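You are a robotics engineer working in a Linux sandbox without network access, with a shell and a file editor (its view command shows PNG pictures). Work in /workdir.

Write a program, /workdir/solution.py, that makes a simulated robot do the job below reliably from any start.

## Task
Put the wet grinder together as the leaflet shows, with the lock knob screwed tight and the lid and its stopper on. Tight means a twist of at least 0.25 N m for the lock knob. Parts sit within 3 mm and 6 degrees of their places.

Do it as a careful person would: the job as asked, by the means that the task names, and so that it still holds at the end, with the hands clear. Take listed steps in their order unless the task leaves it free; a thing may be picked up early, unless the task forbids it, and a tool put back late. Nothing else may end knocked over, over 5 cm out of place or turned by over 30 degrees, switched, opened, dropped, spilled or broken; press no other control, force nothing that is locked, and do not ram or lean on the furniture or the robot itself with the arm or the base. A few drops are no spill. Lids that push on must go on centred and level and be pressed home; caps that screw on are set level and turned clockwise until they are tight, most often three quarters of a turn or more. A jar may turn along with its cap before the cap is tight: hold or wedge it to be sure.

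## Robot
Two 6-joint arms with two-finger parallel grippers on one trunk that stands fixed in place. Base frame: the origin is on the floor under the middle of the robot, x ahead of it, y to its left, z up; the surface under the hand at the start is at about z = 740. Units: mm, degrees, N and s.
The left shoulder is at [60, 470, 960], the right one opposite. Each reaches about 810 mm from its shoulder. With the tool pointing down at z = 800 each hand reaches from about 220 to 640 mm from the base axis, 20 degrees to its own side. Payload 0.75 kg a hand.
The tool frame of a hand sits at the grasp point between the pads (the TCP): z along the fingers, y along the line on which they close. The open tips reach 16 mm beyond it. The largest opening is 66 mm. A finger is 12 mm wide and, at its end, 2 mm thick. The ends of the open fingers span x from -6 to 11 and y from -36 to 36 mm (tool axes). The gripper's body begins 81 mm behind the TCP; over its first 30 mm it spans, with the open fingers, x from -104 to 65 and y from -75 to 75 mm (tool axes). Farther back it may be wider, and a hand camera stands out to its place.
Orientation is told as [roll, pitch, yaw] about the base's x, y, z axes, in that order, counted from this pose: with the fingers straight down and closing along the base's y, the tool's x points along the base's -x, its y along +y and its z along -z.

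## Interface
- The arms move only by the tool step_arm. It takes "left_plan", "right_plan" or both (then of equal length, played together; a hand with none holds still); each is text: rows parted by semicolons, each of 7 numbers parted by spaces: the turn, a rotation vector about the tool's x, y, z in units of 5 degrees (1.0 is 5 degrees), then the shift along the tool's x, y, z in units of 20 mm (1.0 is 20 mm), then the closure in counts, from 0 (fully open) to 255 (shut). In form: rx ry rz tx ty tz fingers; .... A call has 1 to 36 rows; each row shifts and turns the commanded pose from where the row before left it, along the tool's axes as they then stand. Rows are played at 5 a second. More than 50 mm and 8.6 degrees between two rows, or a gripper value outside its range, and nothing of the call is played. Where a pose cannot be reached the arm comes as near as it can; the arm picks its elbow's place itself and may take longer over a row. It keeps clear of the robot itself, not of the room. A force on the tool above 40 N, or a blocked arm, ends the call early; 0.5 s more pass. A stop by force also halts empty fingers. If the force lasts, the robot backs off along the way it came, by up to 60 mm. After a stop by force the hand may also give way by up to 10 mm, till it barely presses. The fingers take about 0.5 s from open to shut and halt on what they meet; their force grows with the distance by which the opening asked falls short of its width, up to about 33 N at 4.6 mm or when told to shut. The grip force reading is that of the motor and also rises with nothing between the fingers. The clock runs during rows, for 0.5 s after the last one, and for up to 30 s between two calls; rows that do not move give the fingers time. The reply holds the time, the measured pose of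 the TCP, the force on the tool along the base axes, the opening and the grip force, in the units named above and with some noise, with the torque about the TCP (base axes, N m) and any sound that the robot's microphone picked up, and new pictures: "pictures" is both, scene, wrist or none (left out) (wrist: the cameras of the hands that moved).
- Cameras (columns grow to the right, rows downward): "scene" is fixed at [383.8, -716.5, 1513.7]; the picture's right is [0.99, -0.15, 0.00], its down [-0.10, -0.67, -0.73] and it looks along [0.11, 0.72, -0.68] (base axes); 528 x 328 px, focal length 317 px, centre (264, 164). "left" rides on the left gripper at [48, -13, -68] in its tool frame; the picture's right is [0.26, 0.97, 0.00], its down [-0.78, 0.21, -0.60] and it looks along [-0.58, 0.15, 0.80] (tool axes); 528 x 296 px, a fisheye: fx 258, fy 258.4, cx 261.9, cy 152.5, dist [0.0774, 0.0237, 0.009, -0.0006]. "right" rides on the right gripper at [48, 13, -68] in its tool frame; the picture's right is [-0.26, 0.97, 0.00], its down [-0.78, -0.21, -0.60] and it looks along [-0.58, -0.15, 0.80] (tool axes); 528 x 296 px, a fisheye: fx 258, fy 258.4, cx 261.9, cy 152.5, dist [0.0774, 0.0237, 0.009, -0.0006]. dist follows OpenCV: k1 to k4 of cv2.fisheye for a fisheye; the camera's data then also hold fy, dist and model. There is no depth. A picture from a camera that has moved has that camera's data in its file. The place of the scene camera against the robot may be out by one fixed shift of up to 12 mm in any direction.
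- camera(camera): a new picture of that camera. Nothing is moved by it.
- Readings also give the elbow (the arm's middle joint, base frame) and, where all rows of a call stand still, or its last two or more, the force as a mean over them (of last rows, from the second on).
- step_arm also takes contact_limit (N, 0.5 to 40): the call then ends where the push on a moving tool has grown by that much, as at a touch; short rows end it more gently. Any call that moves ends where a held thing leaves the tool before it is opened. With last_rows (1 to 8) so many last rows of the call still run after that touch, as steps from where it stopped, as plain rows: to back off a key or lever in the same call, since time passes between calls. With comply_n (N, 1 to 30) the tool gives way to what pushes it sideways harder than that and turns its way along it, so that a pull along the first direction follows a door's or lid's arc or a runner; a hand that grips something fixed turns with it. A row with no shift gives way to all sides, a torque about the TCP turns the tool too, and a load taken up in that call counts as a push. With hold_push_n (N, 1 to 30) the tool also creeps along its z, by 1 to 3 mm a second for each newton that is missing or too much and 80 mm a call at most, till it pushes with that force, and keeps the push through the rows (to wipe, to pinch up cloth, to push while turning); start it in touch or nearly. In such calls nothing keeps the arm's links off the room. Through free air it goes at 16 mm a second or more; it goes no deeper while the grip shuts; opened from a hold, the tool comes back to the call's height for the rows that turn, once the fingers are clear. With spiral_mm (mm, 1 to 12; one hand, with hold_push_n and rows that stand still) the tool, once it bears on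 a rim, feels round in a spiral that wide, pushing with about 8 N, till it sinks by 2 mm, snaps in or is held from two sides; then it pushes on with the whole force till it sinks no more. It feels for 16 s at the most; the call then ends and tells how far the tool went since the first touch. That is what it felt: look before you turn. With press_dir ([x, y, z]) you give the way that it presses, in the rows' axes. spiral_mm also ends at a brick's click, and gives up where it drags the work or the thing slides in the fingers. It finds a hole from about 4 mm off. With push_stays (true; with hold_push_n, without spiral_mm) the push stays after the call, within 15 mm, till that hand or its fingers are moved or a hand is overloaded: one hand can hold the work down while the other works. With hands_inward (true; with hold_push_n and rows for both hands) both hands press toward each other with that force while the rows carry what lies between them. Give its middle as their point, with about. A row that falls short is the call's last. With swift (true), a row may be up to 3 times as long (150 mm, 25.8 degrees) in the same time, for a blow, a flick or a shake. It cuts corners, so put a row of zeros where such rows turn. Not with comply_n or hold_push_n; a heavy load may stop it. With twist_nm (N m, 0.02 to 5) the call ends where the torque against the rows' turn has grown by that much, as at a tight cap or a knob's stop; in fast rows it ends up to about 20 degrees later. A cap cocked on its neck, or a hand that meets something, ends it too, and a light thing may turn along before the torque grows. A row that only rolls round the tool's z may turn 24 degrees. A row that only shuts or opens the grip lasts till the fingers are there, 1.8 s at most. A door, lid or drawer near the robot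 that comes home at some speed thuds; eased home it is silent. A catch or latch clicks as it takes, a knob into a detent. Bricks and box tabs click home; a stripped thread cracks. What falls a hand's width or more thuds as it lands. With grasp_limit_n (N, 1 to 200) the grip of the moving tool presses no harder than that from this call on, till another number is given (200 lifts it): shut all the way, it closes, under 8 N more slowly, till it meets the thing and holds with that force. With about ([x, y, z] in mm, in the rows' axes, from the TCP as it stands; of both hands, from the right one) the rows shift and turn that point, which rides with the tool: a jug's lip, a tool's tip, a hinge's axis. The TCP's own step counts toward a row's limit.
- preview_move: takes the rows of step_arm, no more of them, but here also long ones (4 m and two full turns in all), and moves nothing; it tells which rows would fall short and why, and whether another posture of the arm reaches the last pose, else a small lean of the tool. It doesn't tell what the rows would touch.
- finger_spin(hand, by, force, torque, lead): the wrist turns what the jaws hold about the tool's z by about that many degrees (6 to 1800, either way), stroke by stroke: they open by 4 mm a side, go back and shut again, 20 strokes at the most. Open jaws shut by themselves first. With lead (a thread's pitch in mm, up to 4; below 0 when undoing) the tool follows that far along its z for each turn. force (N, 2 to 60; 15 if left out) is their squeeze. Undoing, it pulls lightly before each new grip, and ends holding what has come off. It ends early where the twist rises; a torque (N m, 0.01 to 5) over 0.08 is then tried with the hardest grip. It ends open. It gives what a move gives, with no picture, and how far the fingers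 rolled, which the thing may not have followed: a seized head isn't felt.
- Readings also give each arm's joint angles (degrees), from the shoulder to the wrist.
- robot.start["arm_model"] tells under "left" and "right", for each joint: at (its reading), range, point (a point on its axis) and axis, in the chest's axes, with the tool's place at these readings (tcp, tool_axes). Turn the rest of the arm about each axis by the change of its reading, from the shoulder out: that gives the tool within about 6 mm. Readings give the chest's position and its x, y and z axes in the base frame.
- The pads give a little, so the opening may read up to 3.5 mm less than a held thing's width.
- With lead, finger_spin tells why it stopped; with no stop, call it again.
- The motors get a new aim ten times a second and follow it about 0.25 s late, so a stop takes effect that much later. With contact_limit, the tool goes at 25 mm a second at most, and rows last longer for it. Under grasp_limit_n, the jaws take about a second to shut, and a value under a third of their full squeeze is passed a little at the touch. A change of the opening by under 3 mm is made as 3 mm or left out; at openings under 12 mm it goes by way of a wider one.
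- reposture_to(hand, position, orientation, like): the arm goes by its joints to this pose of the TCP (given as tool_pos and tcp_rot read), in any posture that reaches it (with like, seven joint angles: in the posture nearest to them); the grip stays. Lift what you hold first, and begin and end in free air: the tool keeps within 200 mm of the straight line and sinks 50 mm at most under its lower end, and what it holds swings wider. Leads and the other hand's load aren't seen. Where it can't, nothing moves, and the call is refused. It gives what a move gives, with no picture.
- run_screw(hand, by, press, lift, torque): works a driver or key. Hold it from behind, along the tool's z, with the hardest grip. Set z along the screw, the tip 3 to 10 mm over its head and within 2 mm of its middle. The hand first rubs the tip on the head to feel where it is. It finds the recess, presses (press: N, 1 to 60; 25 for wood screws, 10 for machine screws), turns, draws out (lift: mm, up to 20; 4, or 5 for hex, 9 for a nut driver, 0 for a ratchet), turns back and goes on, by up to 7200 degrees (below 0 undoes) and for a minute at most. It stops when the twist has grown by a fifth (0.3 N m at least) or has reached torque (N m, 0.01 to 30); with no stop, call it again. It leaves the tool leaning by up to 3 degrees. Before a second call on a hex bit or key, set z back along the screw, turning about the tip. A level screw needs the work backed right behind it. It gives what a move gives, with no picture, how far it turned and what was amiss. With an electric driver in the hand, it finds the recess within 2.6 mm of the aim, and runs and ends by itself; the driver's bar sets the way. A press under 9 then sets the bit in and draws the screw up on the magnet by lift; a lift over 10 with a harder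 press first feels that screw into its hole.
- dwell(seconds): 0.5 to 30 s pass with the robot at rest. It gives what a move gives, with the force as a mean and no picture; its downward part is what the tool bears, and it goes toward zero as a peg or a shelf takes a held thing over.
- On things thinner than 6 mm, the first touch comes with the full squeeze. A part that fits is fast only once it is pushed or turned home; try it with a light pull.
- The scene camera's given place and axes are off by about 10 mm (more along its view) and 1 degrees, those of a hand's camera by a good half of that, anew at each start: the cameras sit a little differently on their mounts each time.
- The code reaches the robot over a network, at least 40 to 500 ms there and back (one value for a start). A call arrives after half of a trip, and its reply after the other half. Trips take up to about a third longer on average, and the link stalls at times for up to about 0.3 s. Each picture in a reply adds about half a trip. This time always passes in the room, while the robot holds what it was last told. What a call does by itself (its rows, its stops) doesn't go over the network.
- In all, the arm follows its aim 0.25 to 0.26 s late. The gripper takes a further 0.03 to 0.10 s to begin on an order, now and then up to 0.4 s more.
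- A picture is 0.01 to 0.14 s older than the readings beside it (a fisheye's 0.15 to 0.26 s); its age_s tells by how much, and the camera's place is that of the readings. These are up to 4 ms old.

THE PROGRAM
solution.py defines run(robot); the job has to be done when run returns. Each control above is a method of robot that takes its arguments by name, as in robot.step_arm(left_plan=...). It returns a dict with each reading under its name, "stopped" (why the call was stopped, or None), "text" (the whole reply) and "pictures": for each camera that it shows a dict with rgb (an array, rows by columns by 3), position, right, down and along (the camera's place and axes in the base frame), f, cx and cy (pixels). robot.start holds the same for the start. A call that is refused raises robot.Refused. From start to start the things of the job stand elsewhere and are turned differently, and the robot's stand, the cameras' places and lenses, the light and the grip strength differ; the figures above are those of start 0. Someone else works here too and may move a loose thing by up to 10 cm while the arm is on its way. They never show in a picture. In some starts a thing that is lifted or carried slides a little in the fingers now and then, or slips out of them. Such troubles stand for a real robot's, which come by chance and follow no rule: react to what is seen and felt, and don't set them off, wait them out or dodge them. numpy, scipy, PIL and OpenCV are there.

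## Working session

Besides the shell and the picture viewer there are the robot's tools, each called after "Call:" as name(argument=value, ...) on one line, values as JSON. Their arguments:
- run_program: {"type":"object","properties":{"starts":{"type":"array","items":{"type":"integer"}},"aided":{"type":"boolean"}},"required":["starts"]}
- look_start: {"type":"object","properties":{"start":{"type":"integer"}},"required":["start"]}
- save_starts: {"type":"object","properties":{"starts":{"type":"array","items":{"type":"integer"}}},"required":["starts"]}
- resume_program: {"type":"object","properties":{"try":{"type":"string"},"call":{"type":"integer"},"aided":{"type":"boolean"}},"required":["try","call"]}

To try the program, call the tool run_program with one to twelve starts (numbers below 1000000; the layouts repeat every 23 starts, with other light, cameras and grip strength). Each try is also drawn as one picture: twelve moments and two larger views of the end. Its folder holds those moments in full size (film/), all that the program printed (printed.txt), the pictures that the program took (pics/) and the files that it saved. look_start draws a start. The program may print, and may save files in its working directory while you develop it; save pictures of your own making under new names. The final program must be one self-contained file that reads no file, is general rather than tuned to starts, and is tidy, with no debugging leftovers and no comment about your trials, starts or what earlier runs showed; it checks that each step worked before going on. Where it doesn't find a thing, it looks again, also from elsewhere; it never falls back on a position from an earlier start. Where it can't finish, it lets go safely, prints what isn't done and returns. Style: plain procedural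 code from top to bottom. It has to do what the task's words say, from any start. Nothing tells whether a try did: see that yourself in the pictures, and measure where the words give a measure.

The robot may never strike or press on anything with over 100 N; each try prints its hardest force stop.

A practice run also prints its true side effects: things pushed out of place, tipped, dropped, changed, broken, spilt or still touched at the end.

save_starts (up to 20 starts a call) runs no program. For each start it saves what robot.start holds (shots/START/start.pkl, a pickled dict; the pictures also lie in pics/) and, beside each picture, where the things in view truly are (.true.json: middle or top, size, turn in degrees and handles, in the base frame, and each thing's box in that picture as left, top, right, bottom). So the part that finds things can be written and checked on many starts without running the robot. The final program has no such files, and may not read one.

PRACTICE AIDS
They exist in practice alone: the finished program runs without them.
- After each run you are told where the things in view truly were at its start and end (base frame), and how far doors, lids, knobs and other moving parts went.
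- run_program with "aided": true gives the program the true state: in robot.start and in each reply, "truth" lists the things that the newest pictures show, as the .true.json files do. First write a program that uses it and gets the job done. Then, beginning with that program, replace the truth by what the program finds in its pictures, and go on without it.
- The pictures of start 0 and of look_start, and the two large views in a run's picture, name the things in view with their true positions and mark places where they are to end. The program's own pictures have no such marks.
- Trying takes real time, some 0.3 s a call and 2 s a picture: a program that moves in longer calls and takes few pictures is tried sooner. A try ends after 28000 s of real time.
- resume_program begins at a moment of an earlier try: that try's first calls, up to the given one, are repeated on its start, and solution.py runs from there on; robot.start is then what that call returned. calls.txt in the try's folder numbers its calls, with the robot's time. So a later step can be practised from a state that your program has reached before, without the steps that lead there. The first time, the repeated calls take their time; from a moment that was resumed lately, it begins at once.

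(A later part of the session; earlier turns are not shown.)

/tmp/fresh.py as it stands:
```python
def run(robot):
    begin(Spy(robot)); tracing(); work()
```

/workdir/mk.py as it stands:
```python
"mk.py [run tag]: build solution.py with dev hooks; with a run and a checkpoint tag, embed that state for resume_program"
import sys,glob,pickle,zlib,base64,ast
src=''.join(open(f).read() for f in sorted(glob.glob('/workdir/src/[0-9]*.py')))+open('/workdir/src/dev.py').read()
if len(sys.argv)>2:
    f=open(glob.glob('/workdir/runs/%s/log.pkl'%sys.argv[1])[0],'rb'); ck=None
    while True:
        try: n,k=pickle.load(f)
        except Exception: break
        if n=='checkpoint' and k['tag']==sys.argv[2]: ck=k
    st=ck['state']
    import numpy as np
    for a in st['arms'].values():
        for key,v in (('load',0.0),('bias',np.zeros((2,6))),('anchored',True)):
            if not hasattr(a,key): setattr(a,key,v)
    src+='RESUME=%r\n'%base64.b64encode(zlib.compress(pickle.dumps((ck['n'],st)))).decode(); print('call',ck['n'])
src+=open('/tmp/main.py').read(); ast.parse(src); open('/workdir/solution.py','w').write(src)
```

```bash
cd /workdir && cat src/70_fitting_parts.py src/80_job.py
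```

```text
# ---------------------------------------------------------------- putting parts in place

SEATS = {  # the parts in their order, with their poses on the base
    "drum": shift(z=138), "holder": shift(z=167), "roller 1": shift(-59, 0, 188), "roller 2": rz(180) @ shift(-59, 0, 188),
    "wiper 1": rz(90) @ shift(18.1, 0, 155), "wiper 2": rz(270) @ shift(18.1, 0, 155), "plate": shift(z=229),
    "ring": shift(z=245), "knob": shift(z=257), "lid": shift(z=226), "stopper": shift(z=303.5),
}


def stage(target, point, clear, catches, low, highest):
    """What a part is lined up with, and its point that goes in; heights over its seat at which it is still clear,
    at which it may catch, down to which it is sent, and up to which it counts as being in."""
    return SimpleNamespace(target=target, point=point, clear=clear, catches=catches, low=low, highest=highest)


STAGES = {
    "drum": stage("post", (0, 0, 0), 131, (131, 90), -5, 6), "holder": stage("post", (0, 0, 45), 102, (57, 45, 16), -4, 4),
    "roller": stage("holder", (38, 0, 0), 50, (50,), 21, 31), "wiper": stage("holder", (4, 0, 22), 52, (52,), -4, 4),
    "plate": stage("post", (0, 0, 0), 40, (40,), 3, 7), "ring": stage("post", (0, 0, 0), 24, (24,), 3, 7),
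    "knob": stage("post", (0, 0, 0), 12, (15,), 3, 10.5), "lid": stage("drum", (0, 0, 0), 55, (8,), -5, 4),
    "stopper": stage("lid", (0, 0, 0), 11, (11,), -4, 4),
}
APPROACH = 25.0


def sharpness(view, point, radius):
    """How well a picture tells a thing's place: fully across the line of sight, along it by the thing's size."""
    way = point - view.pose[:3, 3]
    return np.eye(3) - np.outer(unit(way), unit(way)) * (1 - 0.5 * min(1, radius / norm(way)) ** 2)


def misplacement(name, target, views):
    """How far the held part truly is from where the arm's angles put it, measured against its target."""
    part = tool_pose(LEFT) @ state.held[LEFT][1]
    weights, total, found = 0.01 * np.eye(3), np.zeros(3), 0.0
    for view in views:
        seen, share = fit(name, part, [view], SHIFTS)
        goal, goal_share = fit(target, state.poses[target], [view], SHIFTS)
        found, moved = max(found, goal_share), (goal - state.poses[target])[:3, 3]
        sure = goal_share > (0.25 if norm(moved) < 3.3 and view.hand == RIGHT else 0.4)
        if share > 0.2 and (sure or view.hand == RIGHT):
            weight = sharpness(view, part[:3, 3], shape_of(name).radius) * (1 if sure else 0.2)
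            weights += weight
            total += weight @ ((seen - part)[:3, 3] - moved * sure)
    if found < 0.15:
        state.lost["base"] = state.poses["base"][:3, 3]
        raise Trouble("the %s is not where it was" % target)
    return np.linalg.solve(weights, total)


def watch(name, goal, azimuth):
    """Brings the right camera to where it sees the held part and its target from the side."""
    step = STAGES[kind_of(name)]
    skin = apply(state.poses[step.target], shape_of(step.target).skin)
    part = apply(raised(goal, step.clear + 8), shape_of(name).skin)
    middle = apply(raised(goal, step.clear), (step.point[0], 0, 0))
    points = np.concatenate([cloud[np.argsort(norm(cloud - middle))[:40:2]] for cloud in (skin, part)])
    lowered = joints_for(LEFT, raised(goal, step.low) @ inv(state.held[LEFT][1]))
    things = obstacles(RIGHT) + arm_things(LEFT, lowered, FULL_OPENING)
    sight = line_of_sight(bearing(RIGHT, middle) + azimuth, 0 if name == "drum" else 28)
    travel(RIGHT, *viewpoints(RIGHT, points, sight, 130 + 0.8 * shape_of(name).radius, things))


def line_up(name, goal):
    """Holds the part over its place and measures with both cameras how far off it truly is."""
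    step, grasp = STAGES[kind_of(name)], state.held[LEFT][1]
    travel(LEFT, raised(goal, step.clear + APPROACH) @ inv(grasp))
    descend(LEFT, raised(goal, step.clear + 10) @ inv(grasp), apply(grasp, step.point))
    views = []
    for azimuth in (40, -40):
        watch(name, goal, azimuth)
        views += pictures(RIGHT)
    views += pictures(LEFT)
    measure_grasp(LEFT, views)
    return frame(-misplacement(name, step.target, views)) @ goal


def lower_into_place(name, goal):
    """Lowers the held part; where it catches it is raised a little and tried again, feeling round for the way in."""
    step, grasp = STAGES[kind_of(name)], state.held[LEFT][1]

    def tool_at(height, aside=(0, 0)):
        return shift(*aside, height) @ goal @ inv(grasp), apply(grasp, step.point)

    for catch in step.catches:
        under = max(catch - 6, step.low)
        descend(LEFT, *tool_at(catch + 5), step=5, push=6, tolerance=0.8)
        for aside in np.r_[np.zeros((2, 2)), circle(1.5, 5), circle(2.8, 7)]:
            settle(LEFT, *tool_at(catch + 3, aside), (0.45, 0.45, 2))
            short = descend(LEFT, *tool_at(under, aside), step=2, tolerance=0.4)
            if not short or short + under < max(catch - 3.5, 2):
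                goal = shift(*aside) @ goal
                break
        else:
            raise Trouble("the %s does not go into its place" % name)
    for push in (5, 11):
        height = step.low + descend(LEFT, *tool_at(step.low), push=push, tolerance=0.8)
        if height < step.highest:
            return
    raise Trouble("the %s stays %.0f mm too high" % (name, height))


def chocked(pose):
    return "racks" not in state.poses or distance([(shape_of("racks"), state.poses["racks"])], pose[None, :3, 3], 99)[0] < 42


def fetch(name):
    """One step toward having a part in the left hand; what that cannot reach well, the right hand brings over."""
    low = max(STAGES[kind_of(name)].low, 0)
    goals = raised(np.array(twins_of(name, state.poses["base"] @ SEATS[name])), low)
    rise = STAGES[kind_of(name)].clear + APPROACH - low
    if RIGHT in state.held:
        plan = state.transfer.take
        if plan is None:
            state.relayed.add(name)
            put_down(RIGHT, state.transfer.give.goal, state.transfer.give.release)
            return forget(name) if toppled(state.origins[RIGHT]) else None
        if kind_of(name) == "roller" and name not in state.lost and not chocked(state.origins[RIGHT]):
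            put_aside(RIGHT)
            return forget(name)
    else:
        if name not in state.poses:
            find_again(name)
        plan = plan_carry(LEFT, name, state.poses[name], goals, rise)
        if plan is None or (plan.cost > 8 and name not in state.relayed and name not in ("drum", "lid")):
            state.transfer = plan_transfer(name, goals, rise)
            if state.transfer and (plan is None or state.transfer.total < plan.cost + 4):
                park(LEFT)
                return pick_up(RIGHT, name, state.transfer.give)
        if plan is None:
            if name.endswith("1"):
                twin = kind_of(name) + " 2"
                state.poses[name], state.poses[twin] = state.poses[twin], state.poses[name]
            lose(name, "no way to fetch the %s" % name)
    state.seat, state.release = inv(state.poses["base"]) @ raised(plan.goal, -low), plan.release
    if RIGHT in state.held:
        hand_over(name, state.transfer)
        park(RIGHT)
    else:
        park(RIGHT)
        pick_up(LEFT, name, plan)


# ---------------------------------------------------------------- the lock knob

STROKE = 140.0
PITCH = 1.25
TWIST = 0.5  # N m at the wrist, whose own friction takes about 0.13 of it


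def roll_wrist(to, pace, **options):
    """Rolls the left wrist to an angle; lower angles are clockwise from above."""
    arm = state.arms[LEFT]
    aims = np.linspace(arm.aim, np.r_[arm.aim[:5], to], int(abs(to - arm.aim[5]) / pace) + 2)[1:]
    stopped = play({LEFT: aims}, **options)["stopped"]
    if stopped:
        anchor(LEFT)
    return stopped


def over_knob(height):
    return pointing(state.poses["knob"][:3, 3] + (0, 0, 24 + height), heading(tool_pose(LEFT)[:3, 1]) - 90, 0)


def regrip_knob():
    """Rolls the open left hand back and takes hold of the knob on the stud."""
    miss = offset(LEFT, over_knob(0), (0, 0, 0))
    if norm(miss[:3]) > 6 or norm(miss[3:]) > 6:
        set_grip(LEFT, OPEN)
        if abs(miss[2]) < 25:
            move(LEFT, raised(tool_pose(LEFT), 35), 0.4)
        place = over_knob(30)[:3, 3]
        travel(LEFT, pointing(place, bearing(LEFT, place), 0))
        pose, share = fit("knob", state.poses["knob"], pictures(LEFT), (4, 4, 2, 0.7, 0.7, 30))
        if share < 0.12:
            del state.mounted["knob"]
            lose("knob", "the knob has left the stud")
        state.poses["knob"] = pose
        move(LEFT, over_knob(0), 0.3)
    if roll_wrist(STROKE, 22):
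        raise Trouble("the left wrist could not roll back")
    pose, share = fit("knob", state.poses["knob"], pictures(LEFT), (2, 2, 1, 0.3, 0.3, 10))
    if share > 0.2:
        state.poses["knob"] = pose
    settle(LEFT, over_knob(0), tolerance=(1.2, 1.2, 1.5), tries=4)
    close_on(LEFT, "knob", grips_of("knob")[0])


def tighten():
    """Leans the wrist clockwise by small steps; tells whether the knob has taken the full twist."""
    arm = state.arms[LEFT]
    for _ in range(12):
        step = np.clip(5 * (TWIST + 0.05 - arm.torque[2]), 0.6, 2.2)
        play({LEFT: [arm.aim - (0, 0, 0, 0, 0, step)] * 2})
        if arm.torque[2] >= TWIST:
            return True
    return False


def screw_down():
    """Turns the knob on the stud clockwise, stroke by stroke, till it is tight."""
    arm, seat = state.arms[LEFT], state.poses["base"] @ state.mounted["knob"]
    park(RIGHT)
    for _ in range(18):
        if arm.grip != SHUT:
            regrip_knob()
        start, height = arm.q[5], (state.poses["knob"] - seat)[2, 3]
        if height > 5 and push_of(LEFT) < 2:
            step_toward(LEFT, raised(tool_pose(LEFT), -2), (0, 0, 0), (1.5, 1.5, 0.7))
        stopped = start > 10 - STROKE and roll_wrist(-STROKE, 10, twist_nm=0.35)
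        tight = (stopped or arm.torque[2] > 0.35) and arm.opening > 30 and tighten()
        state.poses["knob"] = shift(z=PITCH * (arm.q[5] - start) / 360) @ state.poses["knob"] @ rz(arm.q[5] - start)
        open_to(LEFT, 56)
        if tight:
            move(LEFT, raised(tool_pose(LEFT), HOVER), 0.4)
            if height > 7:
                raise Trouble("the knob jams too high up")
            return
    raise Trouble("the knob does not get tight")


# ---------------------------------------------------------------- the job

def check_seat(name):
    """Looks whether a part sits in its place; a roller's stone shows against the drum's only if it hangs too high."""
    seat, slotted = state.poses["base"] @ state.mounted[name], kind_of(name) in ("roller", "wiper")
    lean = 0.5 if slotted else 1.5
    pose, share = fit(name, raised(seat, 5), pictures(LEFT), (2.5, 2.5, 6, lean, lean, 2))
    if share > 0.25 and (pose - seat)[2, 3] > (7 if slotted else 3.5 + 0.7 * state.redone.count(name)):
        del state.mounted[name]
        state.poses[name] = pose
        state.redone.append(name)
        raise Trouble("the %s sits too high" % name)
    if share < 0.12 and kind_of(name) != "roller":
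        del state.mounted[name]
        lose(name, "the %s is not in its place" % name)


def put_on(name):
    """Puts the part that the left hand holds in its place."""
    lower_into_place(name, line_up(name, state.poses["base"] @ state.seat))
    if name in ("lid", "stopper"):
        press(LEFT, 23)
    state.mounted[name] = state.seat
    if name == "knob":
        knob = tool_pose(LEFT) @ state.held[LEFT][1]
        if angle(tool_pose(LEFT)[:3, 2], -UP) > 6:
            let_go(LEFT, state.release, HOVER)
        state.held.clear()
        state.poses[name] = frame(knob[:3, 3]) @ rz(heading(knob[:3, 0]))
    else:
        let_go(LEFT, state.arms[LEFT].opening + 5 if kind_of(name) == "roller" else state.release, HOVER)
        note("base", state.poses["base"])
        check_seat(name)


def mount(name):
    for _ in range(8):
        if "base" in state.lost:
            locate_base()
        if name in state.mounted:
            return screw_down() if name == "knob" else None
        if LEFT in state.held:
            put_on(name)
        else:
            fetch(name)
    raise Trouble("the %s does not get into the left hand" % name)


def recover():
    """Brings both hands to rest, draws the empty ones back and raises what is held clear of the grinder."""
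    for hand in sorted(HANDS, key=lambda hand: hand in state.held):
        steady(hand)
        hold_still(hand, 4)
        if hand in state.held:
            name, grasp = state.held[hand]
            x, y, z = (tool_pose(hand) @ grasp - state.poses["base"] @ SEATS[name])[:3, 3]
            rise = STAGES[kind_of(name)].clear + APPROACH - z if np.hypot(x, y) < 15 else 30
            if 0 < rise and z < 200:
                glide(hand, raised(tool_pose(hand), rise), 0.3)
        elif room(hand, state.arms[hand].q, obstacles(hand)) < MARGIN:
            open_to(hand, state.arms[hand].opening + 8)
            glide(hand, tool_pose(hand) @ shift(z=-40), 0.4)


def persist(step, *arguments):
    """Does a step, going on from wherever a trouble has left it; after the same trouble twice it takes a new grip."""
    troubles = []
    while True:
        try:
            if troubles:
                recover()
                for hand, (name, _) in list(state.held.items()):
                    if troubles.count(troubles[-1]) == 2 and kind_of(name) != "wiper":
                        park(other(hand))
                        put_aside(hand)
                        forget(name)
            return step(*arguments)
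        except (Trouble, state.robot.Refused) as trouble:
            print("Trouble: %s." % trouble)
            troubles.append(str(trouble).translate(dict.fromkeys(b"0123456789")))
            if len(troubles) > 11 or troubles.count(troubles[-1]) > (1 if "not found" in troubles[-1] else 4):
                raise Trouble(trouble) from trouble


def clear_hands():
    """Puts down whatever is still held and takes both hands away from the table."""
    for hand in sorted(HANDS, key=lambda hand: hand in state.held):
        if hand in state.held:
            put_aside(hand)
        park(hand)


def give_up():
    recover()
    clear_hands()


def run(robot):
    begin(robot)
    to_do = list(SEATS)
    try:
        persist(take_stock)
        persist(bring_base_near)
        while to_do:
            persist(mount, to_do[0])
            print("The %s is on." % to_do.pop(0))
        persist(clear_hands)
    except Trouble:
        print("Not done: %s." % (", ".join(to_do) or "taking the hands away"))
        try:
            persist(give_up)
        except Trouble:
            print("The hands could not be cleared.")
```

```bash
cd /workdir && cat src/65_handling.py src/60_survey.py
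```

```text
# ---------------------------------------------------------------- picking up and putting down

WEIGHTS = {"drum": 14.0, "roller": 4.7, "lid": 1.0}
SHIFTS = (2.5, 2.5, 2.5, 0, 0, 0)


def move(hand, goal, pace=0.5):
    """A straight move that is not meant to touch anything."""
    reply = glide(hand, goal, pace)
    if reply["stopped"]:
        raise Trouble("the %s arm was stopped: %s" % (hand, reply["stopped"]))


def forget(name):
    """Gives up a part's known pose, keeping only where to look for it."""
    state.lost[name] = state.poses.pop(name)[:3, 3]


def lose(name, reason):
    forget(name)
    raise Trouble(reason)


def confirm(hand, name):
    """Fits a resting part to a new picture; if it is not where it was, its place is forgotten."""
    pose, share = fit(name, state.poses[name], pictures(hand), looseness(name, state.poses[name], 4))
    if share < 0.4 * SIGNS[kind_of(name)][4]:
        lose(name, "the %s is not where it was" % name)
    note(name, pose)


def measure_grasp(hand, views):
    """Fits the held part's pose in the hand. The hand's own picture comes last; it shows a wiper only edge on."""
    name, grasp = state.held[hand]

    def fitted(start, seen, spread):
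        return fit(name, start, seen, spread, hand, pivot=inv(grasp)[:3, 3])[0]

    def agreement(choice):
        return sum(fit(name, tool_pose(hand) @ choice, [view], SHIFTS)[1] for view in views)

    best = fitted(grasp, views[-1:], (1, 0.3, 1, 0.4, 1, 0.4) if kind_of(name) == "wiper" else (3, 1, 3, 2, 5, 2))
    if len(views) > 1:
        best = max(fitted(best, views, (1, 0.5, 1, 1, 1.5, 1)), fitted(grasp, views, (5, 1, 5, 2, 7, 2)), key=agreement)
    state.held[hand] = name, best


def close_on(hand, name, grip):
    """Shuts the fingers and checks by their opening that they have the part."""
    set_grip(hand, SHUT, grasp_limit_n=10 if name == "ring" else 200)
    hold_still(hand, 4)
    if not -5 < state.arms[hand].opening - grip.width < 4:
        open_to(hand, grip.width + 14)
        state.tried.append(tool_pose(hand))
        raise Trouble("the %s hand did not get hold of the %s" % (hand, name))


def check_arrival(hand, goal, allowed):
    if norm(offset(hand, goal, (0, 0, 0))[:3]) > allowed:
        relax(hand)
        state.tried.append(goal)
        raise Trouble("the %s hand was held up short of its goal" % hand)


def take_as_held(hand, name, pose, grip):
    """Notes a part as held; the closing fingers have centred it between them."""
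    slip = untwist(inv(pose @ grip.tool) @ tool_pose(hand))
    state.held[hand] = name, inv(grip.closed @ twist(slip * (1, 0, 1, 0, 1, 0)))
    state.arms[hand].up = grip.up
    set_load(hand, WEIGHTS.get(kind_of(name), 0.0))


def pick_up(hand, name, plan):
    set_grip(hand, OPEN)
    travel(hand, backed(state.poses[name] @ plan.grip.tool, HOVER))
    confirm(hand, name)
    state.arms[hand].grip = closure_for(plan.opening)
    move(hand, backed(state.poses[name] @ plan.grip.tool, 20))
    confirm(hand, name)
    goal = state.poses[name] @ plan.grip.tool
    settle(hand, backed(goal, 20), tolerance=(1.5, 1.5, 5), tries=3)
    descend(hand, goal, step=5, tolerance=1.0, up=way_off(goal))
    settle(hand, goal, tolerance=(1.2, 1.2, 1), tries=4)
    check_arrival(hand, goal, 6)
    close_on(hand, name, plan.grip)
    state.origins[hand] = state.poses.pop(name)
    take_as_held(hand, name, state.origins[hand], plan.grip)
    move(hand, raised(tool_pose(hand), HOVER), 0.3)
    measure_grasp(hand, pictures(hand))


def let_go(hand, opening, rise):
    """Takes the part's weight off the arm, opens the fingers and raises them off the part."""
    name, grasp = state.held.pop(hand)
    state.poses[name] = tool_pose(hand) @ grasp
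    set_load(hand, 0.0)
    open_to(hand, opening)
    move(hand, raised(tool_pose(hand), rise), 0.4)


def put_down(hand, place, opening):
    """Stands the held part on the table; a roller is let go just above it, as it would roll out from under a push."""
    name = state.held[hand][0]
    travel(hand, raised(place @ inv(state.held[hand][1]), HOVER))
    measure_grasp(hand, pictures(hand))
    goal = place @ inv(state.held[hand][1])
    move(hand, raised(goal, 14))
    descend(hand, raised(goal, 1.5 if kind_of(name) == "roller" else -5), step=3, push=3, tolerance=2)
    check_arrival(hand, goal, 18 if kind_of(name) == "wiper" else 10)
    let_go(hand, opening, HOVER)
    state.poses[name] = frame(np.r_[state.poses[name][:2, 3], place[2, 3]], place[:3, :3])


def put_aside(hand):
    """Stands the held part where it came from, or wherever else the hand can put it."""
    name, grasp = state.held[hand]
    places = [set_down(name, frame(spot) @ rz(turn)) for spot in free_spots(name) for turn in range(0, 360, 30)]
    places = np.array(([state.origins[hand]] if hand in state.origins else []) + places).reshape(-1, 4, 4)
    tools = places @ inv(grasp)
    costs = strain(hand, tools) + strain(hand, raised(tools, HOVER)) + 5 * (np.arange(len(places)) > 0)
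    for k in np.argsort(costs)[:min(60, np.isfinite(costs).sum())]:
        cost, opening = crowding(hand, tools[k], state.arms[hand].opening, standing(), HOVER)
        if np.isfinite(cost):
            return put_down(hand, places[k], opening)
    raise Trouble("no place to put the %s down" % name)


def hand_over(name, plan):
    """The right hand holds its part out, and the left hand takes it."""
    travel(RIGHT, plan.place @ inv(state.held[RIGHT][1]))
    measure_grasp(RIGHT, pictures(RIGHT))
    part, grip = tool_pose(RIGHT) @ state.held[RIGHT][1] @ plan.twin, plan.take.grip
    set_grip(LEFT, OPEN)
    travel(LEFT, part @ grip.tool @ shift(z=-HOVER))
    for back in (22, 0):
        seen, share = fit(name, part, pictures(LEFT), (3, 3, 3, 1.5, 1.5, 1.5))
        part = seen if share > 0.2 else part
        state.arms[LEFT].grip = closure_for(grip.width + 20)
        move(LEFT, part @ grip.tool @ shift(z=-back), 0.3)
    settle(LEFT, part @ grip.tool, tolerance=(1, 1, 1))
    check_arrival(LEFT, part @ grip.tool, 6)
    close_on(LEFT, name, grip)
    take_as_held(LEFT, name, part, grip)
    del state.held[RIGHT]
    state.origins.clear()
    set_load(RIGHT, 0.0)
    relax(LEFT)
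    open_to(RIGHT, plan.give.grip.width + 20)
    move(RIGHT, tool_pose(RIGHT) @ shift(z=-HOVER), 0.4)
    measure_grasp(LEFT, pictures(LEFT))


def locate_base():
    """Fits the base to pictures that the free hands take from both sides."""
    base, views = state.poses["base"], []
    for hand, azimuth in product([hand for hand in HANDS if hand not in state.held], (-25, 35)):
        sight = line_of_sight(bearing(hand, base[:3, 3]) + azimuth, 35)
        views.append(look(hand, apply(base, [(0, 0, z) for z in (140, 180, 220)]) - 20 * sight, sight, 240))
    pose, share = fit("base", base, views, (5, 5, 0.7, 0.3, 0.3, 9))
    if share < 0.45:
        for name in ["post", *state.mounted]:
            state.poses.pop(name)
        try:
            find("base", views)
            pose = state.poses["base"]
        finally:
            note("base", base)
        if state.mounted:
            pose = min((pose @ rz(turn) for turn in range(0, 360, 90)), key=lambda turned: angle(turned[:3, 0], base[:3, 0]))
    note("base", pose)
    pose = fit("base", pose, views, (2, 2, 0.7, 0.3, 0.3, 2))[0]
    note("base", fit("post", pose, views, (1.5, 1.5, 0.7, 0.2, 0.2, 0))[0])
    state.lost.pop("base", None)


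def draw_base(step):
    """Slides the base by its post, low down so that it cannot tip."""
    base, arm = state.poses["base"], state.arms[LEFT]
    turned_base = frame(base[:3, 3]) @ rz(heading(-step))
    plan = plan_carry(LEFT, "post", turned_base, [frame(step) @ turned_base], 10)
    if plan is None:
        raise Trouble("no way to take hold of the post")
    grip = turned_base @ plan.grip.tool
    set_grip(LEFT, OPEN)
    travel(LEFT, grip @ shift(z=-70))
    seen, share = fit("post", base, pictures(LEFT), (4, 4, 0.7, 0.2, 0.2, 0))
    if share < 0.2:
        raise Trouble("the base is not where it was")
    grip = frame(seen[:3, 3] - base[:3, 3]) @ grip
    move(LEFT, grip)
    settle(LEFT, grip, tolerance=(1.5, 1.5, 2), tries=3)
    close_on(LEFT, "post", plan.grip)
    for _ in range(int(norm(step) / 5) + 20):
        gone = (tool_pose(LEFT) - grip)[:3, 3] @ unit(step)
        if gone > norm(step) - 3:
            break
        change = joints_for(LEFT, frame(unit(step) * min(gone + 12, norm(step))) @ grip) - arm.q
        if play({LEFT: timed_again(LEFT, np.linspace(arm.aim, arm.aim + 0.8 * change, 3)[1:])})["stopped"]:
            break
    note("base", frame((tool_pose(LEFT) - grip)[:3, 3] * (1, 1, 0)) @ seen)
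    open_to(LEFT, FULL_OPENING)
    move(LEFT, tool_pose(LEFT) @ shift(z=-70))


def bring_base_near():
    """Draws the base into the left arm's reach; it may turn as it slides, so this goes by short pulls."""
    for attempt in range(6):
        locate_base()
        step = plan_drag()
        if norm(step) < 20 or attempt == 5:
            return
        park(RIGHT)
        draw_base(step / np.ceil(norm(step) / 100))


# ---------------------------------------------------------------- surveying the table

SURVEY = {  # place of the tool, direction of its lean from the arm's own, lean, spin
    LEFT: [((300, 330, 1090), 0, 5, 0), ((330, 520, 980), -10, 10, 60), ((330, 540, 940), 30, 25, 140),
           ((480, 440, 1000), 35, 20, 70), ((520, 440, 960), -35, 35, -20), ((620, 380, 960), -30, 50, -110),
           ((450, 400, 1000), 0, 0, -160), ((380, 330, 1060), -40, 25, -130), ((420, 200, 1090), 20, 10, -60),
           ((480, 180, 1080), 30, 45, 10), ((440, 60, 1080), -10, 35, 60), ((330, 190, 1090), 0, 5, 20),
           ((300, 300, 1030), -10, 10, 30)],
    RIGHT: [((300, -330, 1050), 0, 5, 0), ((330, -520, 960), 10, 10, -60), ((330, -500, 920), -30, 25, -140),
            ((480, -420, 960), -35, 20, -70), ((520, -420, 920), 35, 35, 20), ((620, -340, 940), 30, 50, 110),
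            ((450, -350, 960), 0, 0, 160), ((380, -300, 1000), 40, 25, 130), ((520, -240, 1040), -20, 10, 60),
            ((620, -220, 1020), -10, 45, -10), ((440, -220, 1030), 10, 25, -60), ((320, -240, 980), 10, 5, -50),
            ((290, -110, 990), 0, 10, 70)],
}
THINGS = ("board", "mat", "leaflet", "base", "drum", "lid", "roller 1", "roller 2", "wiper 1", "wiper 2", "holder",
          "plate", "stopper", "knob", "ring")


def survey():
    """Takes pictures of the table with both hands, from above all that stands on it."""
    views = []
    for stations in zip(*SURVEY.values()):
        paths = {}
        for hand, (place, azimuth, lean, spin) in zip(SURVEY, stations):
            goal = joints_for(hand, pointing(place, bearing(hand, place) + azimuth, lean, spin))
            paths[hand] = timed(hand, [state.arms[hand].aim, goal])
        count = max(map(len, paths.values()))
        if play({hand: path + path[-1:] * (count - len(path)) for hand, path in paths.items()})["stopped"]:
            raise Trouble("an arm was stopped while looking round")
        views += pictures(*HANDS)
    return views


def turn_to_vents(pose, views):
    """The base's pose turned so that its x axis, along which the post's flat lies, runs through the vents."""
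    y, z = np.meshgrid(np.arange(-26, 27, 2.0), np.arange(28, 82.0))
    patch, evidence = np.dstack([np.full_like(y, 122), y, z]), np.zeros(2)
    for quarter in range(4):
        face = apply(pose @ rz(90 * quarter), patch)
        for view in views:
            way, pixels = view.pose[:3, 3] - face[27, 13], project(view, face)
            sharpness = unit(way) @ (pose @ rz(90 * quarter))[:3, 0] * view.focal[0] / norm(way)
            if sharpness > 0.35 and sample(view.clear, pixels).min() > 0.9:
                rows = sample(view.rgb.astype(np.float32), pixels).mean(1)
                light = np.log(rows.sum(1) + 30)
                ripple = np.std((light - np.convolve(light, np.ones(9) / 9, "same"))[5:-5])
                red = np.percentile(likeness("red", view.hand, rows), 70)
                evidence[quarter % 2] += sharpness ** 2 * np.clip(red * ripple / 0.03 - 1, -1, 1)
    return pose if evidence[0] > evidence[1] else pose @ rz(90)


def note(name, pose):
    state.poses[name] = pose
    if name == "base":
        state.poses.update({"post": pose}, **{part: pose @ seat for part, seat in state.mounted.items()})
    if name == "board":
        state.poses["racks"] = pose
    if name == "leaflet":
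        state.poses["leaflet 2"], state.poses["leaflet 3"] = pose @ shift(y=-200), pose @ shift(y=200)


def nearer_hand(point):
    return LEFT if point[1] > 0 else RIGHT


def look_around(point, away, turn=0):
    """Pictures of a place from three sides."""
    hand = nearer_hand(point)
    park(other(hand))
    set_grip(hand, OPEN)
    spots = np.c_[circle(60, 8), np.zeros(8)] + point
    return [look(hand, spots, line_of_sight(bearing(hand, point) + turn + azimuth, 60), away) for azimuth in (-100, 20, 140)]


def find(name, views):
    """Finds a thing in the pictures; where they leave a doubt it looks closer, and then all over the table."""
    places, examined = [(x, y, TABLE + 30) for y in (-250, 0, 400) for x in (380, 620)], []
    state.poses.pop(name, None)
    for attempt in range(6):
        pose, share = search(name, views)
        if share > SIGNS[kind_of(name)][4] * (0.9 - 0.06 * attempt):
            return note(name, turn_to_vents(pose, views) if name == "base" else pose)
        spot = apply(pose, shape_of(name).middle) if share > 0.15 else None
        if spot is not None and all(norm(spot - earlier) > 30 for earlier in examined):
            views, examined = views + look_around(spot, 150 + shape_of(name).radius, 40 * attempt), examined + [spot]
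        else:
            views, examined = [view for place in places for view in look_around(np.array(place), 280, 40 * attempt)], []
    raise Trouble("the %s was not found" % name)


def find_again(name):
    """Looks for a part that has moved or fallen, and at the things near it, which it may have pushed."""
    place = state.lost[name]
    views = look_around(place, 200 + shape_of(name).radius)
    for near in [near for near in THINGS if near in state.poses and near not in ("leaflet", "base", "mat", *state.mounted)]:
        pose, clear = state.poses[near], SIGNS[kind_of(near)][4]
        if local_distance(shape_of(near), apply(inv(pose), [place]))[0] < 120:
            pose, share = fit(near, pose, views, looseness(near, pose, 5))
            if share < 0.6 * clear:
                pose, share = search(near, views)
            if share > 0.75 * clear:
                note(near, pose)
    find(name, views)


def take_stock():
    """Calibrates both arms and their cameras, and finds everything on the table."""
    views = survey()
    calibrate(views)
    balance_colours(views)
    find_jaws(views)
    state.table_edge = table_edge(views)
    doubtful = []
    for name in THINGS:
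        pose, share = search(name, views)
        if share > 0:
            note(name, turn_to_vents(pose, views) if name == "base" else pose)
        if share < SIGNS[kind_of(name)][4] - 0.04 and name not in ("board", "mat", "leaflet"):
            doubtful.append(name)
    for name in doubtful:
        find(name, views)
```

```bash
cd /workdir && cat src/50_planning.py; cat /tmp/peek.py /tmp/ed.py /tmp/resume.py
```

```text
# ---------------------------------------------------------------- planning

ALL_ROUND = range(0, 360, 20)
GRIPS = {  # the pinch, its z toward the hand; directions of lean, width, depth for the fingertips, angles of lean, cost
    "post": [(shift(z=156), (-20, 0, 20), 15, 10, (30, 40, 50, 60), 0)],
    "drum": [(shift(z=54), ALL_ROUND, 26, 24, (20, 25), 0)],
    "lid": [(shift(z=80), ALL_ROUND, 48.4, 7.5, range(-10, 41, 10), 0)],
    "stopper": [(shift(z=23), ALL_ROUND, 18, 6.5, range(-30, 51, 10), 0),
                (shift(z=4) @ rx(180), ALL_ROUND, 37, 5.5, range(-30, 31, 15), 4)],
    "plate": [(shift(z=11.5), ALL_ROUND, 28, 4.8, range(-30, 51, 10), 0), (rx(180), ALL_ROUND, 61.6, 6, range(-30, 46, 15), 4)],
    "ring": [(shift(z=7), ALL_ROUND, 23.8, 5.3, range(-40, 61, 10), 0)],
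    "knob": [(shift(z=16), ALL_ROUND, 38.5, 8, range(-50, 61, 10), 0),
             (shift(z=12) @ rx(180), ALL_ROUND, 38.5, 7, range(-30, 46, 15), 4)],
    "holder": [(rz(turn) @ shift(27, 0, 56), (0, 180), 28.4, 26, range(-40, 71, 10), 0) for turn in range(0, 360, 90)]
              + [(rz(turn) @ shift(26, 0, 28) @ ry(90), (0, 180), 28.4, 7, range(-45, 46, 15), 4) for turn in range(0, 360, 90)],
    "roller": [(shift(z=23), (90, 270), 50, 9, range(-40, 41, 10), 0),
               (shift(38) @ ry(90), ALL_ROUND, 17.2, 9, range(-30, 31, 15), 4)],
    "wiper": [(shift(u, 0, 62), (0, 180), 5, 62, range(-45, 46, 15), u / 30) for u in (35, 45)]
             + [(shift(66, 0, z), (90 + 90 * side,), 5, z, side * np.arange(30, 91, 15), 1) for z in (36, 48, 60) for side in (-1, 1)]
             + [(shift(3.8, 0, 48) @ rx(side) @ shift(z=2), (0, 180), 52, 6, range(-30, 31, 15), 4) for side in (-90, 90)],
}
ROUND = ("drum", "lid", "stopper", "plate", "ring", "knob")
FLATS = 22.5 * np.arange(-5, 6)  # a stone has 16 flats; set down on an edge it would roll out of its place
CHOCKED = 5.25  # in its chocks it lies this far from a flat
HOVER = 50.0
NEAREST = 160.0
STAND = (190.0, 845.0)  # the arms keep out of the space that is both behind this x and under this z
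WALL = 660.0  # and on this side of this y


def other(hand):
    return RIGHT if hand == LEFT else LEFT


def standing(without=()):
    return [(shape_of(name), pose) for name, pose in state.poses.items() if name not in without]


def carried(hand, q):
    """The arm's bodies and the part that it holds."""
    things = arm_things(hand, q, state.arms[hand].opening)
    if hand in state.held:
        name, grasp = state.held[hand]
        things.append((shape_of(name), true_tool(hand, q) @ grasp))
    return things


def obstacles(hand):
    """What the arm must keep clear of: the things on the table, the other arm and what that holds."""
    return standing() + carried(other(hand), state.arms[other(hand)].q)


def gap(moving, things, reach=30.0):
    """The least distance between the moving (shape, pose) bodies and the things, the table, the wall or the robot's stand."""
    points = np.concatenate([apply(pose, shape.skin) for shape, pose in moving])
    low, high = points.min(0), points.max(0)
    middles = [apply(pose, shape.middle) for shape, pose in things]
    near = [thing for thing, middle in zip(things, middles) if norm(middle - middle.clip(low, high)) < thing[0].radius + reach]
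    return min(distance(near, points, reach).min(), low[2] - TABLE, WALL - high[1], (points[:, ::2] - STAND).max(1).min())


def hand_things(tool, opening):
    return [(state.shapes["palm"], tool)] + [(state.shapes["finger"], pose) for pose in finger_poses(tool, opening)]


def grips_of(name):
    """The ways to hold a part: the tool's pose in the part's frame before and after closing, the width, and a cost."""
    kind = kind_of(name)
    if kind not in state.grips:
        state.grips[kind] = []
        for pinch, azimuths, width, depth, leans, cost in GRIPS[kind]:
            for azimuth, lean, skew in product(azimuths, leans, (0, -15, 15) if kind == "holder" else (0,)):
                beyond = (depth - 5.2 * abs(np.sin(np.radians(lean)))) / max(np.cos(np.radians(lean)), 0.1)
                pads = shift(-0.5 if kind == "knob" else -3.2, 0, min(beyond, 5 if skew else 10) - 16)
                tool, closed = (pinch @ pointing((0, 0, 0), azimuth + turn, lean) @ pads for turn in (skew, 0))
                skin = np.concatenate([apply(pose, shape.skin) for shape, pose in hand_things(tool, width + 6 + abs(skew) / 3)])
                if local_distance(shape_of(name), skin).min() > 0.5:
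                    extra = (lean / (90 if kind in ("wiper", "post") else 30)) ** 2 + abs(skew) / 2
                    state.grips[kind].append(SimpleNamespace(tool=tool, closed=closed, width=width, cost=cost + extra,
                                                             up=pinch[:3, 2] @ closed[:3, :3]))
    return state.grips[kind]


def strain(hand, tools):
    """How awkward each tool pose is for the arm; infinite where it cannot be reached."""
    q = joints_for(hand, tools)
    cost = (np.maximum(0, 68 - q[..., 2]) / 22) ** 2 + (q[..., 3] / 60) ** 2 + ((q[..., 4] - 70) / 70) ** 2 + (q[..., 5] / 140) ** 4
    cost += (np.maximum(0, 34 - q[..., 2]) / 4) ** 2 + np.maximum(0, 1.5 - slack(q) / 5) ** 2
    for failed in state.tried:
        cost += 6 * (norm(tools[..., :3, 3] - failed[:3, 3]) < 25) * (np.abs(tools - failed)[..., :3, :3].max((-1, -2)) < 0.3)
    wrist = tools[..., :3, 3] - HAND_LENGTH * tools[..., :3, 2]
    return np.where((slack(q) > 1) & (wrist[..., 0] > NEAREST + 10) & (wrist[..., 1] < WALL - 65), cost, np.inf)


def raised(poses, height):
    return poses + (shift(z=height) - np.eye(4))


def way_off(tools):
    """The way up and off a part, square to the line on which the fingers close."""
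    return unit(UP - tools[..., :3, 1] * tools[..., 2:3, 1])


def backed(tools, height):
    moved = tools.copy()
    moved[..., :3, 3] += height * way_off(tools)
    return moved


def grip_costs(hand, name, poses, rise):
    """Cost of each grip at each pose of a part, if the arm can also raise it from there."""
    grips = grips_of(name)
    tools = np.array(poses)[:, None] @ np.array([grip.tool for grip in grips])
    costs = (strain(hand, tools) + strain(hand, backed(tools, rise))) / 2 + [grip.cost for grip in grips] + (tools[..., 2, 1] / 0.4) ** 2
    if kind_of(name) == "roller":
        costs += (np.maximum(0, norm((tools[..., :3, 3] - SHOULDER[hand])[..., :2]) - 590) / 12) ** 2
    if name == "knob" and hand == LEFT:
        costs[:, [angle(grip.tool[:3, 2], -UP) > 1 for grip in grips]] += 3
    smooth = np.abs(joints_for(hand, tools) - joints_for(hand, backed(tools, rise))).max(-1) < 60
    return np.where(smooth & (np.abs(tools[..., 2, 1]) < 0.85) & (tools[..., 2, 2] < 0.2), costs, np.inf)


def crowding(hand, tool, width, things, rise):
    """Cost for coming close to things on the way down to a tool pose, and the opening to come with."""
    for spare, cost in ((24, 0), (14, 0.7), (8, 2)):
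        opening = min(width + spare, FULL_OPENING)
        bodies = [arm_things(hand, joints_for(hand, backed(tool, z)), opening) for z in (0, 0.4 * rise, rise)]
        body = min(gap(arm[:2], things, 20) for arm in bodies)
        if body < 6:
            break
        tips = gap(bodies[0][2:], things, 6)
        higher = min(gap([(shape, frame(z * way_off(tool)) @ pose) for shape, pose in bodies[0][2:]], things, 6) for z in (5, 0.4 * rise, rise))
        if tips > 0.5 and higher > 2.5:
            return cost + ((20 - body) / 8) ** 2 + ((6 - higher) / 2.5) ** 2, opening
    return np.inf, FULL_OPENING


def twins_of(name, pose):
    """Poses in which a part is the same as in this one."""
    return [pose @ rz(turn) for turn in (ALL_ROUND if name in ROUND else (0, 180) if name == "holder" else (0,))]


def plan_carry(hand, name, start, goals, rise, tries=60):
    """The best grip for taking a part from start to one of the goals, with its cost, or None."""
    things, grips = standing([name]), grips_of(name)
    costs = grip_costs(hand, name, [start], HOVER) + grip_costs(hand, name, goals, rise)
    best, known = None, {}
    for k, g in zip(*np.unravel_index(np.argsort(costs, None), costs.shape)):
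        if not costs[k, g] < (best.cost if best else np.inf) or (best and tries <= 0):
            break
        if g not in known:
            known[g], tries = crowding(hand, start @ grips[g].tool, grips[g].width, things, HOVER), tries - 1
        if costs[k, g] + known[g][0] < (best.cost if best else np.inf):
            at_goal, tries = crowding(hand, goals[k] @ grips[g].tool, grips[g].width, things, rise), tries - 1
            cost = costs[k, g] + known[g][0] + at_goal[0]
            if cost < (best.cost if best else np.inf):
                best = SimpleNamespace(cost=cost, grip=grips[g], goal=goals[k], opening=known[g][1], release=at_goal[1])
    return best


def free_spots(name):
    """Level, free places on the table between the arms, the handiest first; the plate may also lie across a roller's chocks."""
    skin, things = shape_of(name).skin, standing((name, "board", "racks", "mat"))
    foot, radius = norm(skin[skin[:, 2] < skin[:, 2].min() + 3, :2]).max() + 5, norm(skin[:, :2]).max()
    racks = [(shape_of("racks"), state.poses["racks"])] if "racks" in state.poses else []
    level = [np.r_[apply(pose, (-71.5, y, 0))[:2], MAT + 4] for _, pose in racks for y in (9, 114) if name == "plate"]
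    for x, y in product(np.arange(max(state.table_edge + 12, STAND[0] + 35) + foot, 560, 8), range(-230, 200, 6)):
        heights = support(np.c_[circle(foot, 16) + (x, y), np.zeros(16)])
        if np.ptp(heights) == 0 and distance(racks, np.array([[x, y, MAT + 2]]), 99).min() > foot + 3:
            level.append(np.array([x, y, heights[0]]))
    costs = {}
    for k, spot in enumerate(level):
        far = np.array([norm((spot - SHOULDER[hand])[:2]) for hand in HANDS])
        free = distance(things, spot + np.outer((10, 40, 70), UP), 150).min() - radius
        if free > 14 and far.max() < 730:
            costs[k] = (np.maximum(0, far - 520) ** 2).sum() / 60 ** 2 + (max(0, 80 - free) / 30) ** 2 + (max(0, 300 - spot[0]) / 30) ** 2
    chosen = []
    for k in sorted(costs, key=costs.get):
        if all(norm(level[k] - spot) > 22 for spot in chosen):
            chosen.append(level[k])
    return chosen


def plan_relay(name, goals, rise):
    """A place where the right hand can put a part down and the left hand can take it on to a goal."""
    start, turns = state.poses[name], range(0, 180, 15) if name == "holder" else (0,)
    if not handy_grips(RIGHT, name, [start], HOVER, 1):
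        return None
    onward, fetch = grip_costs(LEFT, name, goals, rise).min(0), grip_costs(RIGHT, name, [start], HOVER)
    places = [frame(spot) @ rz(turn) for spot in free_spots(name)[:20] for turn in turns]
    bounds = [(onward + grip_costs(LEFT, name, [place], HOVER)).min() + (fetch + grip_costs(RIGHT, name, twins_of(name, place), HOVER)).min()
              for place in places]
    best, tried = None, 0
    for k in np.argsort(bounds):
        if not bounds[k] < (best.total - 1 if best else np.inf) or tried > (12 if best else 40):
            break
        tried += 1
        second = plan_carry(LEFT, name, places[k], goals, rise, 14)
        first = second and plan_carry(RIGHT, name, start, twins_of(name, places[k]), HOVER, 30)
        if first and first.cost + second.cost < (best.total if best else np.inf):
            best = SimpleNamespace(total=first.cost + second.cost, give=first, take=None)
    return best


def handy_grips(hand, name, poses, rise, count):
    """The best few grips for a part at one of the poses."""
    things, grips, found = standing([name]), grips_of(name), {}
    costs = grip_costs(hand, name, poses, rise)
    for rank, (k, g) in enumerate(zip(*np.unravel_index(np.argsort(costs, None), costs.shape))):
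        if np.isfinite(costs[k, g]) and g not in found and len(found) < (count if rank < 90 else min(count, 12)):
            cost, opening = crowding(hand, poses[k] @ grips[g].tool, grips[g].width, things, rise)
            if np.isfinite(cost):
                found[g] = SimpleNamespace(cost=costs[k, g] + cost, grip=grips[g], goal=poses[k], opening=opening, release=opening)
    return list(found.values())


def hands_apart(*hands):
    """The least gap between two hands (tool pose, width) on one part, as the one comes and the other leaves."""
    cases = [(hand_things(tool @ shift(z=-back), min(width + 22, FULL_OPENING)), hand_things(*still))
             for (tool, width), still in (hands, hands[::-1]) for back in (0, 20, 45)]
    return min(distance(still, np.concatenate([apply(pose, shape.skin) for shape, pose in moving])).min() for moving, still in cases)


def meeting_place(name, give, take):
    """The cost and the pose of a part at which both arms can hold it by these tool poses."""
    rest = frame(rotation=state.poses[name][:3, :3])
    turns = np.array([rz(yaw) @ ry(tilt) @ rz(spin) for yaw in range(0, 360, 20) for tilt in (0, 30, 60, 90)
                      for spin in range(0, 360 if tilt else 1, 45)])
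    poses = np.concatenate([shift(x, y, z) @ turns for x in (300, 380) for y in (-110, -30) for z in (940, 1040)])
    poses = poses @ rz(-heading(rest[:3, 1])) @ rest
    costs = sum(strain(hand, poses @ tool @ shift(z=-back)) for hand, tool in ((RIGHT, give), (LEFT, take)) for back in (0, HOVER)) / 2
    costs += (angle(poses[:, :3, :3] @ rest[2, :3], UP) / (20 if toppled(rest) and kind_of(name) == "roller" else 50)) ** 2
    things = standing([name])
    for k in np.argsort(costs)[:40]:
        if np.isfinite(costs[k]):
            right, left = ([arm_things(hand, joints_for(hand, poses[k] @ tool @ shift(z=-back)), FULL_OPENING) for back in (0, HOVER)]
                           for hand, tool in ((RIGHT, give), (LEFT, take)))
            if min([gap(arm, things, 40) for arm in right + left] + [gap(right[0][:1], left[0], 40), gap(left[0][:1], right[0], 40)]) > 35:
                return costs[k], poses[k]
    return np.inf, None


def plan_handover(name, goals, rise):
    """The right hand's grip from which the left can best take a part on to a goal, and where they meet."""
    gives = handy_grips(RIGHT, name, [state.poses[name]], HOVER, 50)
    twins = [rx(turn - CHOCKED * (name not in state.lost)) for turn in FLATS] if kind_of(name) == "roller" else [np.eye(4)]
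    pairs = []
    for give, take, twin in product(gives, handy_grips(LEFT, name, goals, rise, 20), twins):
        if 55 < angle(give.grip.tool[:3, 2], (twin @ take.grip.tool)[:3, 2]) < 150:
            pairs.append((give.cost + take.cost, give, take, twin))
    best, tried = None, 0
    for cost, give, take, twin in sorted(pairs, key=lambda pair: pair[0]):
        if best and (tried > 25 or cost > best.total):
            break
        apart = hands_apart((give.grip.tool, give.grip.width), (twin @ take.grip.tool, take.grip.width))
        if apart > 5:
            more, place = meeting_place(name, give.grip.tool, twin @ take.grip.tool)
            cost, tried = cost + more + (max(0, 15 - apart) / 4) ** 2, tried + 1
            if cost < (best.total if best else np.inf):
                best = SimpleNamespace(total=cost, give=give, take=take, twin=twin, place=place)
    return best


def plan_transfer(name, goals, rise):
    """How the right hand can best bring a part over: by way of the table, or from hand to hand."""
    relay = None if kind_of(name) in ("roller", "wiper") else plan_relay(name, goals, rise)
    handover = plan_handover(name, goals, rise) if relay is None or name == "holder" else None
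    return min(filter(None, (relay, handover)), key=lambda plan: plan.total, default=None)


def plan_drag():
    """How far to draw the base toward the left arm, which cannot reach over the post from above where it stands."""
    base, shape = state.poses["base"], shape_of("base")
    outline = apply(base, np.r_[shape.skin, shape.skin[shape.skin[:, 2] < 14] * (1, 1, 0.3)])
    things = standing(("base", "post"))
    free, choices = distance(things, outline).min(), []
    for slant in range(-40, 21, 5):
        for length in range(0, 240, 6):
            step = -length * line_of_sight(bearing(LEFT, base[:3, 3]) - slant, 0)
            if distance(things, outline + step).min() < min(9, free - 0.5) or base[0, 3] + step[0] < state.table_edge + 140:
                break
            far = norm((base[:3, 3] + step - SHOULDER[LEFT])[:2])
            choices.append(((max(0, far - 490) / 15) ** 2 + (slant / 20) ** 2 + length / 40, step))
    return min(choices, key=lambda choice: choice[0], default=(0, np.zeros(3)))[1]


def peek(tag):
    r=state.robot.camera(camera='left'); T=r.get('truth') or []
    if isinstance(T,dict): T=T.get('left') or T.get('things')
    B=state.poses['base']; by=heading(B[:2,0]); out=''; ax=B[:3,3]
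    for t in T:
        if t['name']=='grinder base': by=by+wrap(t['yaw']-by,90)
        if t['name']=='roller holder': ax=np.array(t['centre'])
    for t in T:
        k={'roller holder':'H','stone roller':'R','batter wiper':'W'}.get(t['name'])
        if k and norm((t['centre']-ax)[:2])<100:
            d=rz(-by)[:3,:3]@(t['centre']-ax); q=int(round(heading(d)/90))%4; d=rz(-90*q)[:3,:3]@d
            out+=' %s%s y%+.0f t%d z%.0f'%(k,'' if k=='H' else '%d r%.1f s%+.1f'%(q,d[0],d[1]),wrap(t['yaw']-by,90),t['tilt'],t['centre'][2])+' |'
    print('   PEEK [%d] %-9s (base %+.1f)%s'%(state.robot.n,tag,by-heading(B[:2,0]),out),flush=True)
def spied(name,before=None,after=None,only=None):
    f=globals()[name]
    def g(*a,**k):
        on=(only is None or sys._getframe(1).f_code.co_name in only) and PEEK[0]
        if on and before: peek(before)
        r=f(*a,**k)
        if on and after: peek(after)
        return r
    globals()[name]=g
PEEK=[False]
def peeking():
    spied('descend',None,'down',('lower_into_place',)); spied('line_up',None,'lined'); spied('let_go',None,'raised',('put_on',)); spied('relax',None,'relaxed',('open_to',)); spied('anchor','opened',None,('open_to',))
    f=globals()['put_on']
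    def put(name):
        PEEK[0]=kind_of(name) in('holder','roller','wiper')
        try: f(name)
        finally: PEEK[0]=False
    globals()['put_on']=put
def sub(f,a,b):
    f='/workdir/src/'+f; s=open(f).read(); assert s.count(a)==1,(f,s.count(a),a); open(f,'w').write(s.replace(a,b))
def redef(f,name,new):
    import re
    f='/workdir/src/'+f; s=open(f).read(); m=re.search(r'^def %s\(.*?(?=^\S|\Z)'%name,s,re.S|re.M) 
    i=s.index('\ndef %s('%name)+1; m=re.search(r'\n\n\n(?=\S)|\n*\Z',s[i:]); open(f,'w').write(s[:i]+new.strip('\n')+s[i+m.start():])
def run(robot):
    restore(robot); tracing(); work()
```

```bash
cd /workdir && export OMP_NUM_THREADS=1 && cp /tmp/fresh.py /tmp/main.py && python3 mk.py && cat /tmp/t_fall.py && (timeout 280 python3 /tmp/t_fall.py knob,plate,wiper 1 0 3 6 > /tmp/o1.txt 2>&1 & timeout 280 python3 /tmp/t_plan.py all 2 6 > /tmp/o2.txt 2>&1; wait; tail -40 /tmp/o1.txt; tail -40 /tmp/o2.txt)
```

```text
exec(open('/workdir/dv.py').read())
names=sys.argv[1].split(','); N=int(sys.argv[2]); rng=np.random.default_rng(5); tot={}
EXTRA={'holder':[rx(180)],'knob':[rx(180)],'plate':[rx(180)]}
for s in map(int,sys.argv[3:]):
    if glob.glob('runs/012_start%d'%s): session('012_start%d'%s)
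    else: sviews(s)
    state.poses,state.table_edge=pickle.load(open(f'tmp/poses_{s}.pkl','rb')); P=state.poses; note('board',P['board'])
    st=plan_drag(); note('base',frame(st)@P['base']); B=P['base']
    for n in SEATS:
        clear,low=STAGES[kind_of(n)].clear,STAGES[kind_of(n)].low; low=max(low,0); goals,rise=raised(np.array(twins_of(n,B@SEATS[n])),low),clear+APPROACH-low
        if kind_of(n) in names:
            P0=P[n]; sh=shape_of(n)
            for i,ly in enumerate([np.eye(4)]+LYING.get(kind_of(n),[])+[e for e in EXTRA.get(kind_of(n),[]) if not any(np.allclose(e,l) for l in LYING.get(kind_of(n),[]))]):
                for k in range(N):
                    for _ in range(100):
                        c=apply(P0,sh.middle)[:2] if rng.random()<.6 or kind_of(n) in('drum','lid','roller','wiper') else np.array([320,-30.])
                        c=c+rng.uniform(20,100)*circle(1,360)[rng.integers(360)]
                        T=set_down(n,shift(*c,0)@rz(rng.uniform(0,360))@ly@frame(-sh.middle)); sk=apply(T,sh.skin)
                        if distance(standing((n,'board','mat','racks')),sk).min()>6 and sk[:,0].min()>state.table_edge: break
                    P[n]=T; t0=time.time()
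                    p=plan_carry(LEFT,n,T,goals,rise); q=None
                    if not p: q=plan_transfer(n,goals,rise)
                    a=tot.setdefault((kind_of(n),i),[0,0,0,[]]); a[0]+=1; a[2]=max(a[2],round(time.time()-t0))
                    if not p and not q: a[1]+=1; a[3].append('S%d(%d,%d y%d g%d h%d)'%(s,*c,heading(T[:2,2] if toppled(T) and i else T[:2,0]),distance(standing((n,'board','mat','racks')),sk,99).min(),len(handy_grips(RIGHT,n,[T],HOVER,5))))
        P[n]=B@SEATS[n]
for k,a in tot.items(): print(k,'%d/%d none, %ds'%(a[1],a[0],a[2]),' '.join(a[3][:7]))
('wiper', 0) 0/6 none, 1s 
('wiper', 1) 1/6 none, 1s S0(338,-369 y57 g50 h0)
('wiper', 2) 0/6 none, 1s 
('wiper', 3) 2/6 none, 1s S0(478,-407 y-112 g47 h0) S6(423,-403 y-41 g14 h0)
('wiper', 4) 1/6 none, 1s S6(335,-340 y70 g59 h5)
('wiper', 5) 0/6 none, 1s 
('wiper', 6) 2/6 none, 1s S0(437,-296 y143 g7 h5) S6(493,-363 y-176 g18 h5)
('plate', 0) 1/3 none, 2s S3(767,-211 y7 g6 h0)
('plate', 1) 0/3 none, 11s 
('knob', 0) 0/3 none, 7s 
('knob', 1) 0/3 none, 5s 
('knob', 2) 1/3 none, 27s S3(436,-432 y178 g99 h5)
S 2 d 552->499   dru 3  hol /h5  rol h2  rol h4  wip 7  wip 8  pla /5@268,-80  rin /2@305,-80  kno /4@248,-50  lid 1  sto /3@280,-80 28s
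S 6 d 555->495   dru 3  hol /h6  rol h3  rol h2  wip 7  wip 7  pla /1@268,-44  rin /1@289,-56  kno /3@264,-32  lid 1  sto /2@312,-62 26s
```

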